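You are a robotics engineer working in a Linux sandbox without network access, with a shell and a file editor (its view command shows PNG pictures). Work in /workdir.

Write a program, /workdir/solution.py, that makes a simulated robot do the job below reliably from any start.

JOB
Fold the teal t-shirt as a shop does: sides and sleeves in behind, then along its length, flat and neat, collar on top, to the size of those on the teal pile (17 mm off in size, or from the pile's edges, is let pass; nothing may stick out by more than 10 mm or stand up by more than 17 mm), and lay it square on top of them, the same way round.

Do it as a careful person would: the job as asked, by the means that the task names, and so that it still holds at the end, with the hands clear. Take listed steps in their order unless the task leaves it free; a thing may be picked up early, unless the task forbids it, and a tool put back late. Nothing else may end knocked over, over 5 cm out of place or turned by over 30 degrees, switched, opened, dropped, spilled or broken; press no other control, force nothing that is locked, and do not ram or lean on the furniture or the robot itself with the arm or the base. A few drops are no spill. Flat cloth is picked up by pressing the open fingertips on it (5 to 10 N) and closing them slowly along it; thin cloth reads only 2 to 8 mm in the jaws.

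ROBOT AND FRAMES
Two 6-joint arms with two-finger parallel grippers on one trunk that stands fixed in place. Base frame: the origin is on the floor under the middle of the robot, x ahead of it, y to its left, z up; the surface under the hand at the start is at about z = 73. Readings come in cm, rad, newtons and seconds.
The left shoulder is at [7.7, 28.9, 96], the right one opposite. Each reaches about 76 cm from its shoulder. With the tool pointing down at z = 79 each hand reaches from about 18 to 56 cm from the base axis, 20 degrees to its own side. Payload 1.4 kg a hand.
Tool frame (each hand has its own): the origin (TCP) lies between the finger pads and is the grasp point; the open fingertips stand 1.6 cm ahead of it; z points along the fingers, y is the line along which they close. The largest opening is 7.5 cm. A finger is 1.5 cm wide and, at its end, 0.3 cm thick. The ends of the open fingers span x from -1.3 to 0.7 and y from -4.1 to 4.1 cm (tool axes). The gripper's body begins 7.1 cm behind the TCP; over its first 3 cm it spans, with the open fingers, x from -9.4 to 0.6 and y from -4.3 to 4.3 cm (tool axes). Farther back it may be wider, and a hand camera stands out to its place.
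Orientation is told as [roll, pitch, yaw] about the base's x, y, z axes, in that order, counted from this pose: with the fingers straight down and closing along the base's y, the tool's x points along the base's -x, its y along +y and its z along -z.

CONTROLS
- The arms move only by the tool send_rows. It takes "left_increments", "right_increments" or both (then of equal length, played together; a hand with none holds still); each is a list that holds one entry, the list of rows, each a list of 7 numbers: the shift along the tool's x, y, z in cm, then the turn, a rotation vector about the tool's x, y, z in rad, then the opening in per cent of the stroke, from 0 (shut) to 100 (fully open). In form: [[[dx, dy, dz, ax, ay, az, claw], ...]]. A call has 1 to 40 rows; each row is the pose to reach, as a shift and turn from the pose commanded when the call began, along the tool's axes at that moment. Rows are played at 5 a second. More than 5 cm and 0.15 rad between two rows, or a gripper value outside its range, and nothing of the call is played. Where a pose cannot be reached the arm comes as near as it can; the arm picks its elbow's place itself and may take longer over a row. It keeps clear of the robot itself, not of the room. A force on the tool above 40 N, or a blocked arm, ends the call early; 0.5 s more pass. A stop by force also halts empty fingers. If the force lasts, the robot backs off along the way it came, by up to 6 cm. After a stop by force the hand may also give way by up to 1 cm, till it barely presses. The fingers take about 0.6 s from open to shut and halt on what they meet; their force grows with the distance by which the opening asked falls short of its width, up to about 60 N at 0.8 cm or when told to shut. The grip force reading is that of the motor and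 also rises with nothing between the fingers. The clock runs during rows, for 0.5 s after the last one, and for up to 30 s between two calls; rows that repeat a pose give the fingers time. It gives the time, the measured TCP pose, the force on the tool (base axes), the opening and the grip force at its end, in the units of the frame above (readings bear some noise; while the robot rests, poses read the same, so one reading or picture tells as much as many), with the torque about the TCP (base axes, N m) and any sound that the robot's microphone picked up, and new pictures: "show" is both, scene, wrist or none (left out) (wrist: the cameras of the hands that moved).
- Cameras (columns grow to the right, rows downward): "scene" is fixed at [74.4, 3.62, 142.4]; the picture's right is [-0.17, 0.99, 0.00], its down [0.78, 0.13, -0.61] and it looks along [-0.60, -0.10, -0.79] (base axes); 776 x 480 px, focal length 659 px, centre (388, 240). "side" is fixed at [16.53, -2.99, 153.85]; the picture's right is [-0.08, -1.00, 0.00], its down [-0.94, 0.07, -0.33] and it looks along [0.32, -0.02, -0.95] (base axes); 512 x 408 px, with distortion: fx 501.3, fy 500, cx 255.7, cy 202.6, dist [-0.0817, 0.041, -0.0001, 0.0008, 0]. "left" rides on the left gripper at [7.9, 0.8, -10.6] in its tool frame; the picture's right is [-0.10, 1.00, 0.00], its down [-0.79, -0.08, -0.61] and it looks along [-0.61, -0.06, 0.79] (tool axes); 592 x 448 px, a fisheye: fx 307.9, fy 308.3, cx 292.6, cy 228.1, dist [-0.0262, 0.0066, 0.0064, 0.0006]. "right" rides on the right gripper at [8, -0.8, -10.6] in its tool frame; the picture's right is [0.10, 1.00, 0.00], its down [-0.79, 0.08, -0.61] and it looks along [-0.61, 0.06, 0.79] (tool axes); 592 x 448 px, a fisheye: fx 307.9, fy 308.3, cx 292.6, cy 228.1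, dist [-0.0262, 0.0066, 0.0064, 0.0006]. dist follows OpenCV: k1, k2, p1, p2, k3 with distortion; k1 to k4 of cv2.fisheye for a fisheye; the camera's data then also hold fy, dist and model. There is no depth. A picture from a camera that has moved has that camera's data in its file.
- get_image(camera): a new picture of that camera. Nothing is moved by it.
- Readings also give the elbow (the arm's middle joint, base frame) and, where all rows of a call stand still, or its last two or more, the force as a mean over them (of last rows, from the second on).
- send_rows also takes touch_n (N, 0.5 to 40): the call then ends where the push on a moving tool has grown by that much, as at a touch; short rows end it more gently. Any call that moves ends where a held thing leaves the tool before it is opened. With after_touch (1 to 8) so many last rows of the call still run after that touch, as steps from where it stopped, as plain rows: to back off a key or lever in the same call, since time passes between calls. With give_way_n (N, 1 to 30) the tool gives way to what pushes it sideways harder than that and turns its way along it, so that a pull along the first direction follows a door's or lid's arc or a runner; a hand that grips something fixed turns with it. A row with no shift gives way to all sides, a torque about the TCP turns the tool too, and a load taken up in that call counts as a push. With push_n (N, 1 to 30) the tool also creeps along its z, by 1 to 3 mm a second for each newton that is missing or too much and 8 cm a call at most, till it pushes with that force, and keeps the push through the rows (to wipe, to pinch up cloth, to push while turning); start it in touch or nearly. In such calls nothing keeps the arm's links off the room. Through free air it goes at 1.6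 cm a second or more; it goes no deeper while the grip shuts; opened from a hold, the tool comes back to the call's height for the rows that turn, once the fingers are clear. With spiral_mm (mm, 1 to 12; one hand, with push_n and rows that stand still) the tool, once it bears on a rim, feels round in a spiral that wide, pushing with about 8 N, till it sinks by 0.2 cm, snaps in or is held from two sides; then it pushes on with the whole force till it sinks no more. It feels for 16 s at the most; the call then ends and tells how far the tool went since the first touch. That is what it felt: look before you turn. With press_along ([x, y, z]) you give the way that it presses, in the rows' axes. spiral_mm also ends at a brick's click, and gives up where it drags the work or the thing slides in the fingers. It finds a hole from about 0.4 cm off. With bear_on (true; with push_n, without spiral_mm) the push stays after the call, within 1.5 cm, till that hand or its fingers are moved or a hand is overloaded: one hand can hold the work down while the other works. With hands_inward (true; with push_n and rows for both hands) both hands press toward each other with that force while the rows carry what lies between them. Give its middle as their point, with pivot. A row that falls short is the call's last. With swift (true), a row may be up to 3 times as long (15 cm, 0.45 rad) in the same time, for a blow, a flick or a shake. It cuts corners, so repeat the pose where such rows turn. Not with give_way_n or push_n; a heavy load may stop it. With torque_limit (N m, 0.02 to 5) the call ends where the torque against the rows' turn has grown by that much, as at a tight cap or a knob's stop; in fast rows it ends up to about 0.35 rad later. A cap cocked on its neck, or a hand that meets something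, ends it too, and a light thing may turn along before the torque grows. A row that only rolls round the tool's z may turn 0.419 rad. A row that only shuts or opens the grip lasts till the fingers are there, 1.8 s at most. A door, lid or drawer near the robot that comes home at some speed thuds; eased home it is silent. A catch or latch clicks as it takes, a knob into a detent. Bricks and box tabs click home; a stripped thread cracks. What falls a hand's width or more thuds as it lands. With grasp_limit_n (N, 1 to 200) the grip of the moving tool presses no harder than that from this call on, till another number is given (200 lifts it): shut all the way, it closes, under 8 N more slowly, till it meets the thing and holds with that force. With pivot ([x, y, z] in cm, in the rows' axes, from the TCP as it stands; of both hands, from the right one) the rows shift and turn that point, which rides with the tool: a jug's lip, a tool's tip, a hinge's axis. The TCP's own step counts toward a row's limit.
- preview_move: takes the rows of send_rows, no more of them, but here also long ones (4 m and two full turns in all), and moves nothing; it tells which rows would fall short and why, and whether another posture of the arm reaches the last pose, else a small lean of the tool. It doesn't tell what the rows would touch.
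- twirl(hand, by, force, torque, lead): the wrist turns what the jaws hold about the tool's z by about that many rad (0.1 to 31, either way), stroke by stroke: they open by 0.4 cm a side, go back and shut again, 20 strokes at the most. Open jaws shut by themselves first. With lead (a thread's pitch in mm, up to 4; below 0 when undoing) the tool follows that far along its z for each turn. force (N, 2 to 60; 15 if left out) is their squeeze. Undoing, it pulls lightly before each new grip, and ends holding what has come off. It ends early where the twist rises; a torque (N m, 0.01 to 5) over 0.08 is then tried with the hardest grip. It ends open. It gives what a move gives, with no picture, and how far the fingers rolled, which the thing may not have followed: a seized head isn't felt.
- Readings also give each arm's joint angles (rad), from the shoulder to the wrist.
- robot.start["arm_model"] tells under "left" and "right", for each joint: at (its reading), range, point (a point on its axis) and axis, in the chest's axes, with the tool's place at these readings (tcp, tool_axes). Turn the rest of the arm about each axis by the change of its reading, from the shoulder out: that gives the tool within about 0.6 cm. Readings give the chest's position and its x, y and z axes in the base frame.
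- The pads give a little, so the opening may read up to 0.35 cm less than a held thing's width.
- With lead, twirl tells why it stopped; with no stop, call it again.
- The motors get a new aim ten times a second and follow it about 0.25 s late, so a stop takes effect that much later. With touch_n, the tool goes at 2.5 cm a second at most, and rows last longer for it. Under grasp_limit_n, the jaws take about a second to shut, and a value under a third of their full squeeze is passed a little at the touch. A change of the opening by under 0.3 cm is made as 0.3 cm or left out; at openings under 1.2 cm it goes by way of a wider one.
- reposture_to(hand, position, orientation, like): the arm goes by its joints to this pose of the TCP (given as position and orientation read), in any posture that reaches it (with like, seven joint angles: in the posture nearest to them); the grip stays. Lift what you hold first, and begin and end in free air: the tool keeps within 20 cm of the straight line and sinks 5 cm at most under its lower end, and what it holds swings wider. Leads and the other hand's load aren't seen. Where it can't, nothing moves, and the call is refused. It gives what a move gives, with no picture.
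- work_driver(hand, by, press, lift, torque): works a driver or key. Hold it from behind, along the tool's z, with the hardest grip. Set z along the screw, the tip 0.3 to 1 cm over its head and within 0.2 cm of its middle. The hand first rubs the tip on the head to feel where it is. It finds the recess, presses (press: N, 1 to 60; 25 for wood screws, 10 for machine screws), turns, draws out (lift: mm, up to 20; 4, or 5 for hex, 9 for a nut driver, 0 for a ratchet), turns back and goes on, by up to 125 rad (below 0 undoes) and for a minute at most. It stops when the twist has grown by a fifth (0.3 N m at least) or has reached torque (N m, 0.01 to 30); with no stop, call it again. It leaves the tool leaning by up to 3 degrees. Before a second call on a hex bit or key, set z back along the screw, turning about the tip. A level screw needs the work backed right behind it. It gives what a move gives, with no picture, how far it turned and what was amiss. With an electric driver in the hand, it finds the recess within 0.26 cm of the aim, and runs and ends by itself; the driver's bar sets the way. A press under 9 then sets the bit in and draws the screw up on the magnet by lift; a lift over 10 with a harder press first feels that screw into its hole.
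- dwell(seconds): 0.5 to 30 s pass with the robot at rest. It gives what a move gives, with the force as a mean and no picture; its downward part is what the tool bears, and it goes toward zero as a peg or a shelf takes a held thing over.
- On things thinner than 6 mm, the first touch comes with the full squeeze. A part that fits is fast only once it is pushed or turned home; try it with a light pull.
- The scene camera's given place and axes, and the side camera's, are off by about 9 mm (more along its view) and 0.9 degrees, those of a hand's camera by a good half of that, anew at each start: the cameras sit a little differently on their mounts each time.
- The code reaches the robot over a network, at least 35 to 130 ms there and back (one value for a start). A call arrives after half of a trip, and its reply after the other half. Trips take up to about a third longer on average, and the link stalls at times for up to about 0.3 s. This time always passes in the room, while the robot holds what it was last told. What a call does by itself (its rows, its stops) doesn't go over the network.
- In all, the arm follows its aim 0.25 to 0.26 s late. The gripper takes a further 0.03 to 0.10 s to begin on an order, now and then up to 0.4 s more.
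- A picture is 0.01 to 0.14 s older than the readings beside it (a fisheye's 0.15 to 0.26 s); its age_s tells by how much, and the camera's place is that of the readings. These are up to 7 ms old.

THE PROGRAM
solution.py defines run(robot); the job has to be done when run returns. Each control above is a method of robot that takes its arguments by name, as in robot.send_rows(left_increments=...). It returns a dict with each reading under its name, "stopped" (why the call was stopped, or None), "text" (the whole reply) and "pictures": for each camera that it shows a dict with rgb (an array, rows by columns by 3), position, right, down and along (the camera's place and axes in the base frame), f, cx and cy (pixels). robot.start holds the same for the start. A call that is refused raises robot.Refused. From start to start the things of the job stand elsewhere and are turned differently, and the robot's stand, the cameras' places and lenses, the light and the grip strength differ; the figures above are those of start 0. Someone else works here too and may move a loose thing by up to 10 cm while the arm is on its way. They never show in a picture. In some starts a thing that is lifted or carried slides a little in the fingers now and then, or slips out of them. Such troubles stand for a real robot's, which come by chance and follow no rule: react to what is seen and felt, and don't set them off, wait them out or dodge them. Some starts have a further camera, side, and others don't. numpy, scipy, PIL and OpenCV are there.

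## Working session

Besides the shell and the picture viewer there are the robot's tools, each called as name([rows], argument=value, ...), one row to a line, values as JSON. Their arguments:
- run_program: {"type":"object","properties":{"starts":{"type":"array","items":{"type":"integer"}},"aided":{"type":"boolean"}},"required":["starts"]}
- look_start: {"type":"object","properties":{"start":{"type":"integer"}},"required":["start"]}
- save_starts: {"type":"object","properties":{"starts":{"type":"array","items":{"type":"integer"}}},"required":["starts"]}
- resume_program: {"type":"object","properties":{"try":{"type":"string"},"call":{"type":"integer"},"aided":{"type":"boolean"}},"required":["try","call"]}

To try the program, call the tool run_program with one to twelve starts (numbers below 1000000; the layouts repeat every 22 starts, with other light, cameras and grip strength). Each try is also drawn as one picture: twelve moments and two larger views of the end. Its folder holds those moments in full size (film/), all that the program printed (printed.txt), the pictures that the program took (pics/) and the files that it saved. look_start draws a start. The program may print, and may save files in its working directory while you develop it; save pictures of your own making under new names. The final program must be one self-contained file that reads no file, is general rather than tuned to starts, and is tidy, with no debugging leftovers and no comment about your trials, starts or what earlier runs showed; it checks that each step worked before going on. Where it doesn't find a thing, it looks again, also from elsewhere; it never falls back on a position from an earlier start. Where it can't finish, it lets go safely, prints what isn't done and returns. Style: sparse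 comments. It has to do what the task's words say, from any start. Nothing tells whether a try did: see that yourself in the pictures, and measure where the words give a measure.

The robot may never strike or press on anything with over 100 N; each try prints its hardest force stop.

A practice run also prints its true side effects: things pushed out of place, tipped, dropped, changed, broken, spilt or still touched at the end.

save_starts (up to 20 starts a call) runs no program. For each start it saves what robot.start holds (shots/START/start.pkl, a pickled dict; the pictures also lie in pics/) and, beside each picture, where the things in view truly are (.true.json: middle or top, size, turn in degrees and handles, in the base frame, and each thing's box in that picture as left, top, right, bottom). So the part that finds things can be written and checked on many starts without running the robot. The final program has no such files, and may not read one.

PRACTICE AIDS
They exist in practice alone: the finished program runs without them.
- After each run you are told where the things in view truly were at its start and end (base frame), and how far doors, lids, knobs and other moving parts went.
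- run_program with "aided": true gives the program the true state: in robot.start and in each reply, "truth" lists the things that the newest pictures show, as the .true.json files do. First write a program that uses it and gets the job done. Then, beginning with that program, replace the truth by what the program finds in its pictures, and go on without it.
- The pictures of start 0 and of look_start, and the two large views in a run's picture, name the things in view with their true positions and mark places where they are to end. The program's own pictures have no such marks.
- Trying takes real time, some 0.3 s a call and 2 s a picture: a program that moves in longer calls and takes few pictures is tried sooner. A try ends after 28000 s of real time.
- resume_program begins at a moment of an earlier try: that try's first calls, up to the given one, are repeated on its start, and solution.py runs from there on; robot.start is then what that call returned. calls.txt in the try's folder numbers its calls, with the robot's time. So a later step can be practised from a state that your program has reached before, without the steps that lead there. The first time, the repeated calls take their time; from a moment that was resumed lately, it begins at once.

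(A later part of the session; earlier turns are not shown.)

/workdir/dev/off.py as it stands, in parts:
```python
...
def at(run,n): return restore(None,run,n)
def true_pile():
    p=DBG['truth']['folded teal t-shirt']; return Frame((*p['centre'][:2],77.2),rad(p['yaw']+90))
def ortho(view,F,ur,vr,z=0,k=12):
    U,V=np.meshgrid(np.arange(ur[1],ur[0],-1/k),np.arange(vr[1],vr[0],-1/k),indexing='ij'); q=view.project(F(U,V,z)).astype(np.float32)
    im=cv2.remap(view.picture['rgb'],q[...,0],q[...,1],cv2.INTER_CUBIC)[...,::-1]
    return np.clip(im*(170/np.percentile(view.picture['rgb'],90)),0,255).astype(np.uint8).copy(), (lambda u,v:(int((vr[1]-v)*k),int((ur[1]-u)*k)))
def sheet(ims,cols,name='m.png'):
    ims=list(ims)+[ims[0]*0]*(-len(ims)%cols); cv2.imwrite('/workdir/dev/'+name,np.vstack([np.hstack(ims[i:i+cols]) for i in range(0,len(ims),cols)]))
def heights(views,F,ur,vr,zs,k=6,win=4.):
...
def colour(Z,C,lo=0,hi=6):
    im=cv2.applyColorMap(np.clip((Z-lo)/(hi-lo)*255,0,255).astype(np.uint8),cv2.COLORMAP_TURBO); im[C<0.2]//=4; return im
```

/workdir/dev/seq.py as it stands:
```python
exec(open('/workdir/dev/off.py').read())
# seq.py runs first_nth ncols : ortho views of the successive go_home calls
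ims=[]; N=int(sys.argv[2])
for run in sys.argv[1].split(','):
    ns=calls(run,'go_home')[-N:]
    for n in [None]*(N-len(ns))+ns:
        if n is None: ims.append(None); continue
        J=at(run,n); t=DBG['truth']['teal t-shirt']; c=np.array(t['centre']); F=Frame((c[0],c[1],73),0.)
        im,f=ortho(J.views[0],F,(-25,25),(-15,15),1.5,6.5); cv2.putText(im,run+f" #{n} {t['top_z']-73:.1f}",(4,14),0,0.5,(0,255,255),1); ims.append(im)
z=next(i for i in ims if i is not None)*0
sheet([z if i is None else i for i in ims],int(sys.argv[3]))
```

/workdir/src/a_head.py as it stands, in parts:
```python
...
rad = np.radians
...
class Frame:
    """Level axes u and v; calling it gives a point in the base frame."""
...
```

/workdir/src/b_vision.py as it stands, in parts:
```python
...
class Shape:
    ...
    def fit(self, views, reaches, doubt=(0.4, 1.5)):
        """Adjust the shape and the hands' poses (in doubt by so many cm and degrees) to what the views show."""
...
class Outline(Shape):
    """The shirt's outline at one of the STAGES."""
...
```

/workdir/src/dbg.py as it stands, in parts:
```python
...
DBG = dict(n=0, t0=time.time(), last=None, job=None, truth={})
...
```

View /workdir/dev/m.png

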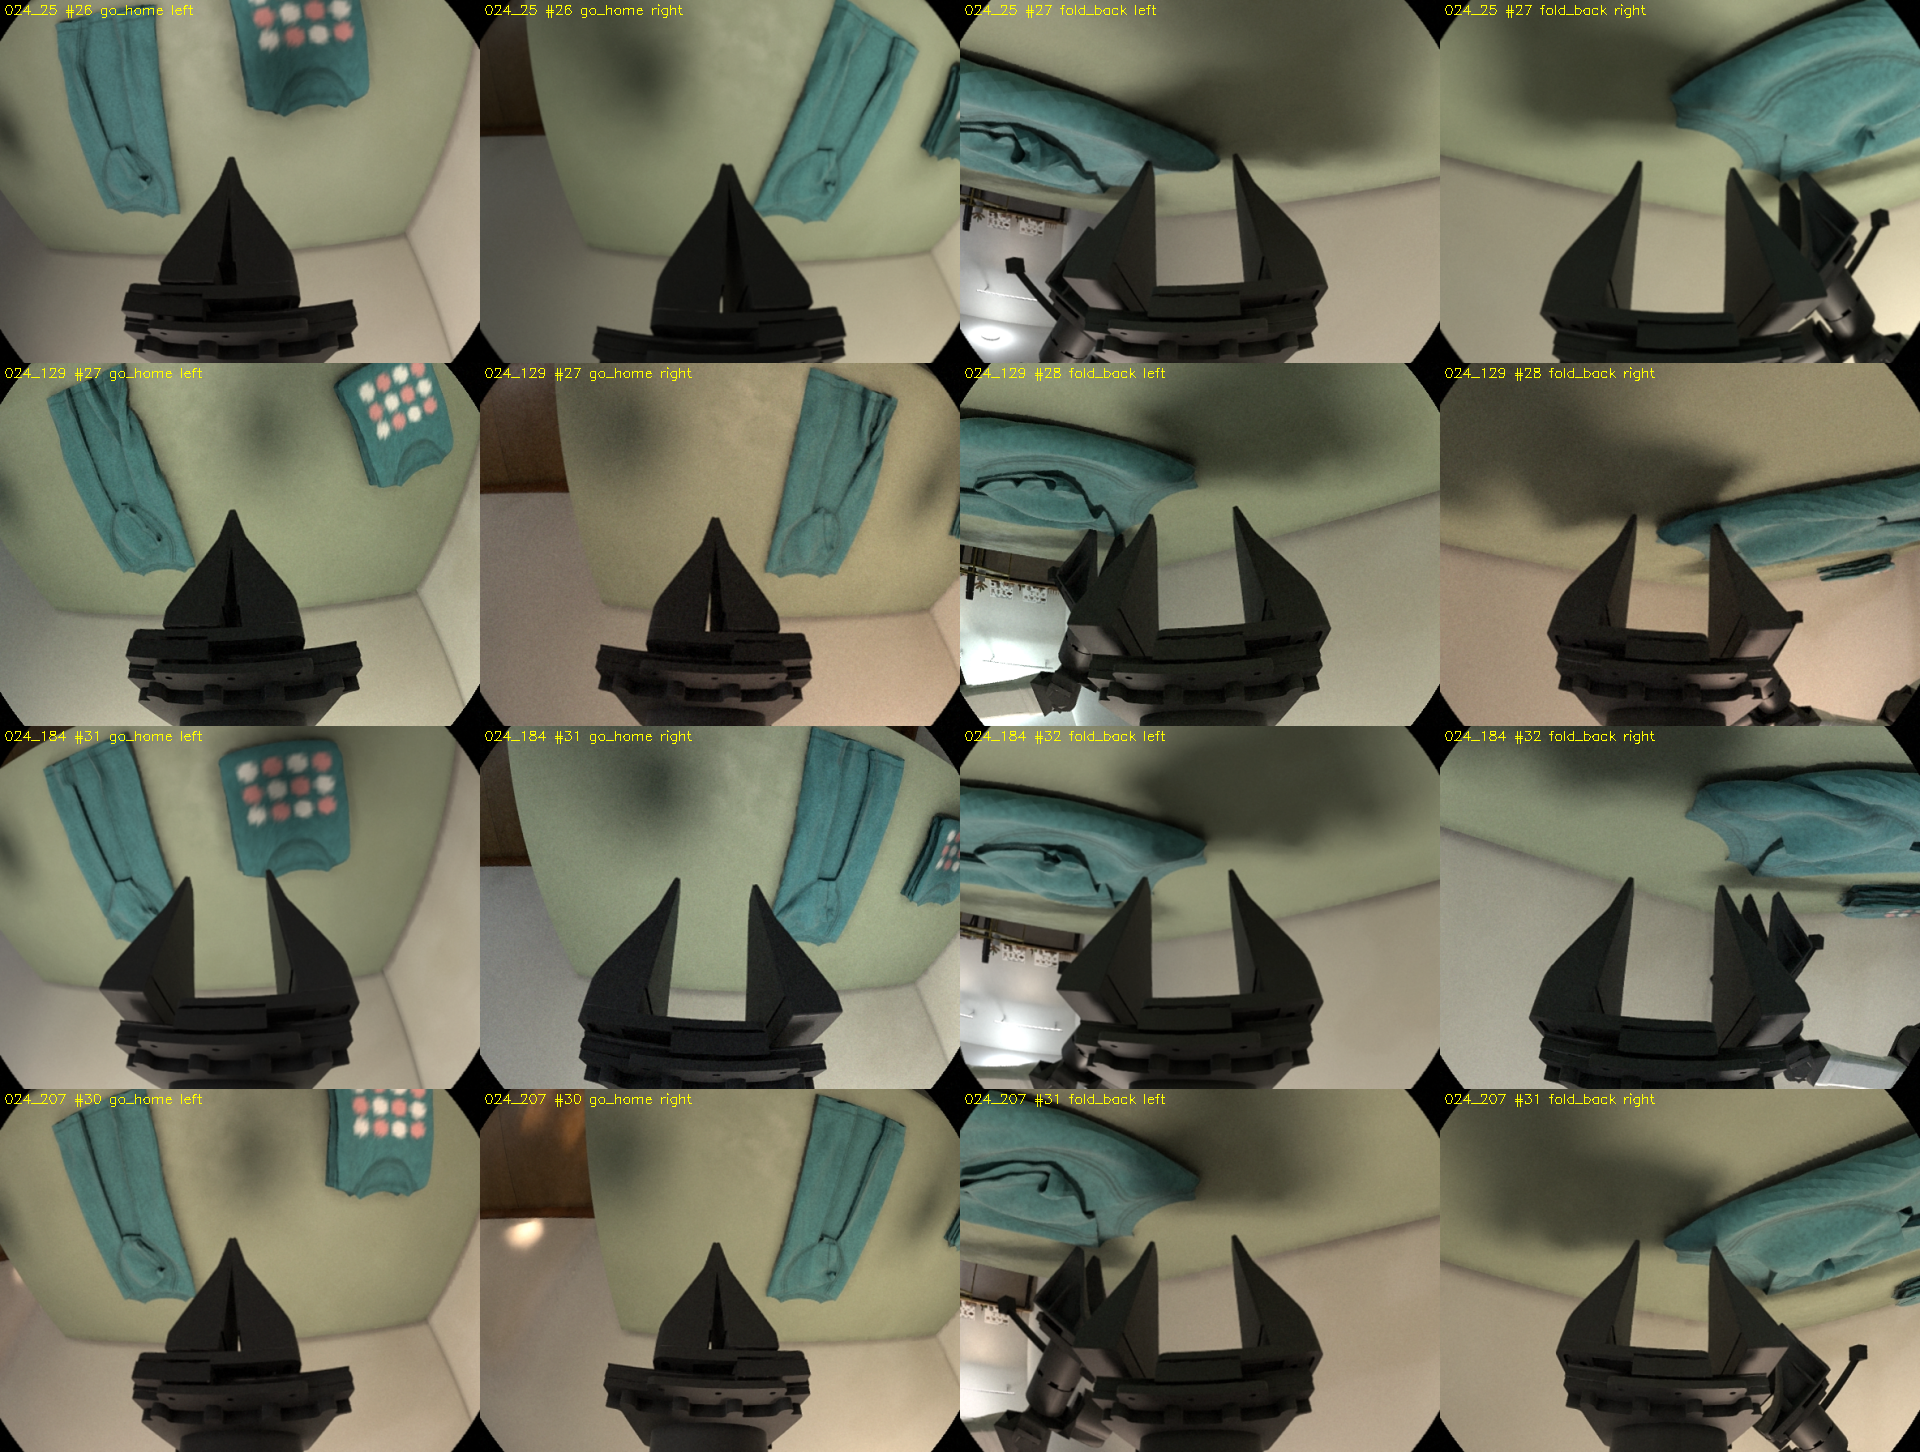

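```bash
cd /workdir; for r in 0 25 129 184 207; do echo == $r; grep -E "^off|FIT find_shirt|FIT look|^near" runs/024_start$r/log.txt | cut -c1-100; done; tail -32 runs/024_start207/log.txt | head -12 | cut -c1-160; python3 dev/seq.py 024_0,024_25,024_129,024_184,024_207 3 8
```

```text
== 0
  FIT find_shirt flat [25.97 -2.59 73.  ] -8.6 cpu 0.04
off [-1.43 -2.59  0.  ] -8.622110089625375
  FIT find_shirt flat [26.43  0.49 73.  ] -1.4 cpu 0.03
off [-0.97  0.49  0.  ] -1.43778455452009
  FIT find_shirt half [25.96  0.53 73.  ] 0.8 cpu 0.04
off [-1.44  0.53  0.  ] 0.7511388003975372
  FIT find_shirt strip [25.54  0.3  73.  ] -0.3 cpu 0.03
near 3.743399556479659 6.499551923068427
  FIT look strip [22.18 -0.24 73.  ] 0.9 cpu 0.03
  FIT look packet [74.31 -0.71 73.  ] 182.2 cpu 0.03
== 25
  FIT find_shirt flat [ 25.43 -17.32  73.  ] 21.4 cpu 0.03
off [ -1.97 -17.32   0.  ] 21.419700956135753
  FIT find_shirt flat [26.61  0.96 73.  ] -2.9 cpu 0.03
off [-0.79  0.96  0.  ] -2.919667489476527
  FIT find_shirt half [25.57  2.13 73.  ] -3.2 cpu 0.04
off [-1.83  2.13  0.  ] -3.1818947610890094
  FIT find_shirt strip [25.47  2.83 73.  ] -6.5 cpu 0.03
near 3.434411728143246 6.31683027643491
  FIT look strip [22.45  3.12 73.  ] -8.9 cpu 0.04
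== 129
  FIT find_shirt flat [21.09  1.4  73.  ] -11.2 cpu 0.03
off [-6.31  1.4   0.  ] -11.165969701579957
  FIT find_shirt flat [27.33 -0.68 73.  ] 0.9 cpu 0.03
off [-0.07 -0.68  0.  ] 0.9060989842238159
  FIT find_shirt half [26.69  0.25 73.  ] 0.8 cpu 0.03
off [-0.71  0.25  0.  ] 0.7546921372174311
  FIT find_shirt strip [26.45 -0.99 73.  ] 1.7 cpu 0.03
near 4.632405598080638 6.481372385015597
  FIT look strip [22.56 -1.38 73.  ] 4.5 cpu 0.03
== 184
  FIT find_shirt flat [ 24.91 -16.02  73.  ] 0.3 cpu 0.03
off [ -2.49 -16.02   0.  ] 0.27204741234471486
  FIT find_shirt flat [25.13  1.13 73.  ] -6.4 cpu 0.03
off [-2.27  1.13  0.  ] -6.351956504277104
  FIT find_shirt flat [26.68 -1.12 73.  ] 1.8 cpu 0.03
off [-0.72 -1.12  0.  ] 1.8378494098886784
  FIT find_shirt half [26.14  0.48 73.  ] 2.2 cpu 0.04
off [-1.26  0.48  0.  ] 2.187347371242933
  FIT find_shirt strip [25.62  0.27 73.  ] 0.3 cpu 0.03
near 3.8152117044798786 6.494157404882419
  FIT look strip [23.26 -0.69 73.  ] 1.7 cpu 0.03
== 207
  FIT find_shirt flat [24.85 10.68 73.  ] 0.6 cpu 0.03
off [-2.55 10.68  0.  ] 0.5949988009084224
  FIT find_shirt flat [26.16 -0.09 73.  ] 1.7 cpu 0.03
off [-1.24 -0.09  0.  ] 1.7197783510531093
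  FIT find_shirt flat [27.53  0.09 73.  ] -0.3 cpu 0.03
off [0.13 0.09 0.  ] -0.3355495748401744
  FIT find_shirt half [26.79  0.83 73.  ] 0.4 cpu 0.03
off [-0.61  0.83  0.  ] 0.3966458392195946
  FIT find_shirt strip [26.59  0.47 73.  ] -0.3 cpu 0.03
near 4.782009841618262 6.490947219051815
  FIT look strip [21.97  0.73 73.  ] 1.4 cpu 0.03
      du [ 0.3  0.5 -0.  -0.   0.   0.4  0.1 -0.1 -0.   0.   0.  -0.1 -0.1 -0.  -0.   0.   0.   0.6]
      dv [-0.  -0.3 -0.3 -0.8 -0.6 -0.7  0.  -0.   0.1 -0.   0.  -0.   0.  -0.4  0.1  0.3  0.4  0.5]
      neck err [0.51 0.39] corners [[0.2, -2.8], [0.1, 3.8], [31.9, -0.7], [34.4, 3.3]]
#32 pinch t=107.9 real=554  
    l [62.64 10.39 72.84] err [-0.76  0.56 -1.18] [1.  1.6 0.1] F [-4.8, 0.4, 9.8] w 4.56 g 0.1
    r [63.62 -6.61 73.63] err [-0.04  0.07 -0.34] [-0.4 -0.9 -0.1] F [0.0, -1.0, 10.1] w 4.53 g 0.1
#33 pinch t=117.2 real=675  
    l [63.25 10.87 72.6 ] err [-0.16  1.05 -1.22] [1.5 0.2 0.3] F [-0.7, 0.8, 9.6] w 0.0 g 10.5
    r [64.03 -5.8  74.55] err [0.37 0.87 0.78] [ 1.6 -2.1  0.3] F [-9.1, -3.1, 9.5] w 0.27 g 10.1
#34 pinch t=118.6 real=692  
    l [61.61  8.35 74.09] err [-0.2   0.18 -0.74] [0.9 0.4 0.1] F [11.0, -2.9, -3.2] w 0.0 g 10.7
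    r [61.51 -4.98 73.74] err [-0.5   0.11 -1.02] [-0.2  1.2  0.4] F [18.1, 6.0, -2.8] w 0.27 g 9.9
```

View /workdir/dev/m.png

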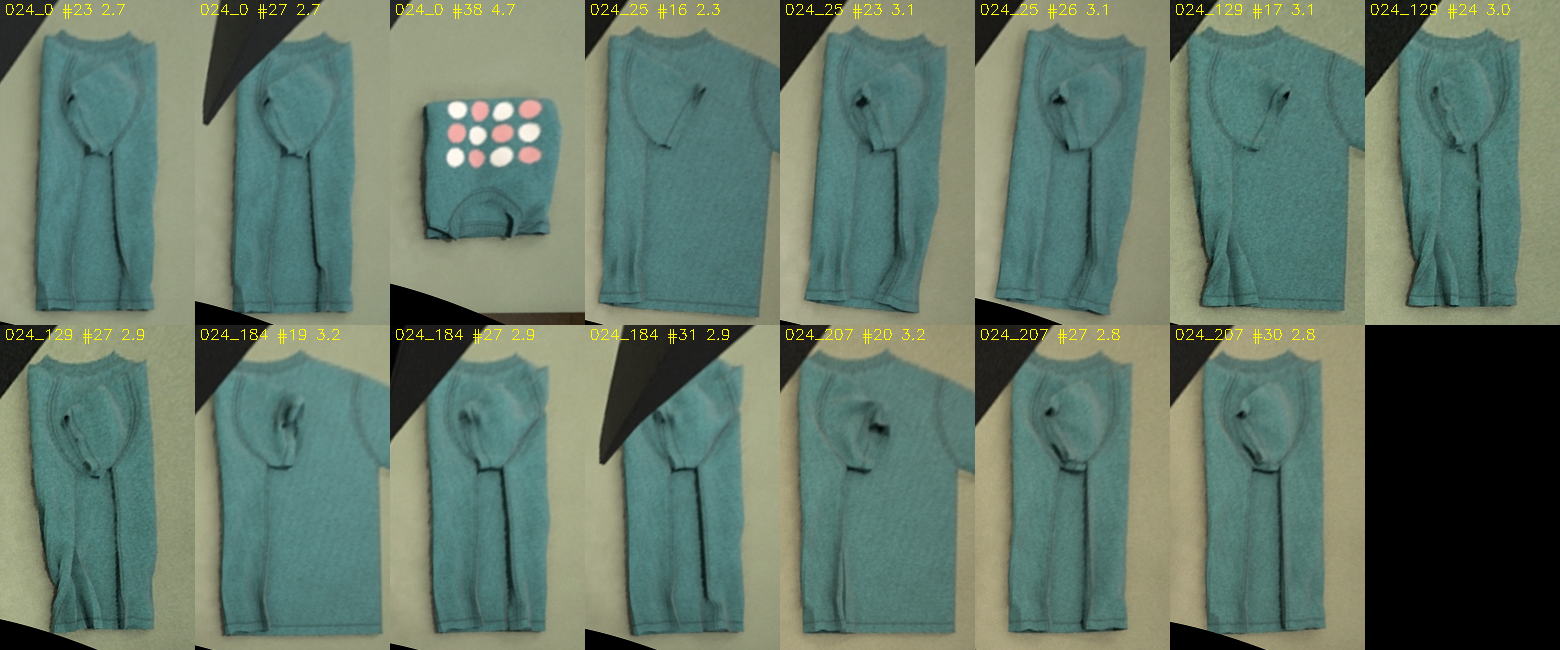

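```bash
cd /workdir; cat > dev/t15.py <<'E'
exec(open('/workdir/dev/off.py').read())
run='024_0'; ims=[]
def views_of(ns):
    out=[]
    for n in ns: J=at(run,n); out+= [v for v in J.views]
    return out
vs=views_of([38]); t=DBG['truth']['teal t-shirt']; print(t)
F=Frame((*t['centre'][:2],73),np.pi)
sh=Outline('packet',Frame((74.3,-0.7,73),rad(182.2))).fit(vs,(30,15,8,4,3),(0.2,0.7))
Z,C=heights(vs,F,(-15,15),(-14,14),np.arange(0,6.1,0.15),k=14,win=10); ims+=[ortho(vs[0],F,(-15,15),(-14,14),3,14)[0],ortho(vs[1],F,(-15,15),(-14,14),3,14)[0],colour(Z,C)]
vs=views_of([43,44]); t=DBG['truth']['teal t-shirt']; F=Frame((*t['centre'][:2],73),rad(-37))
sh=Outline('packet',Frame((7.97,31.66,73),rad(-36.2))).fit(vs,(30,15,8,4,3),(0.3,1.))
Z,C=heights(vs,F,(-15,15),(-14,14),np.arange(0,6.1,0.15),k=14,win=10); ims+=[ortho(vs[0],F,(-15,15),(-14,14),3,14)[0],ortho(vs[1],F,(-15,15),(-14,14),3,14)[0],colour(Z,C)]
vs=views_of([55,56,57]); t=DBG['truth']['teal t-shirt']; F=true_pile()
Z,C=heights(vs,F,(-15,15),(-14,14),np.arange(0,6.1,0.15),k=14,win=10); ims+=[ortho(vs[1],F,(-15,15),(-14,14),3,14)[0],ortho(vs[2],F,(-15,15),(-14,14),3,14)[0],colour(Z,C)]
bar=colour(np.tile(np.linspace(6,0,ims[0].shape[0])[:,None],(1,14)),np.ones((ims[0].shape[0],14))); ims[2][:,:14]=bar
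sheet(ims,3)
E
python3 dev/t15.py
```

```text
{'name': 'teal t-shirt', 'centre': [41.9, -1.8, 74.4], 'corners': [[51.1, 7.8, 73.8], [30.5, 7.5, 74.2], [31.0, -11.9, 73.2], [50.7, -10.9, 75.1]], 'top_z': 77.7, 'own_corners': [[31.1, -6.3, 74.7], [30.8, 1.9, 74.2], [41.6, -4.9, 75.0], [46.3, -5.7, 74.5]], 'lies_open': 0.28, 'neck': [31.3, -0.9, 73.8]}
```

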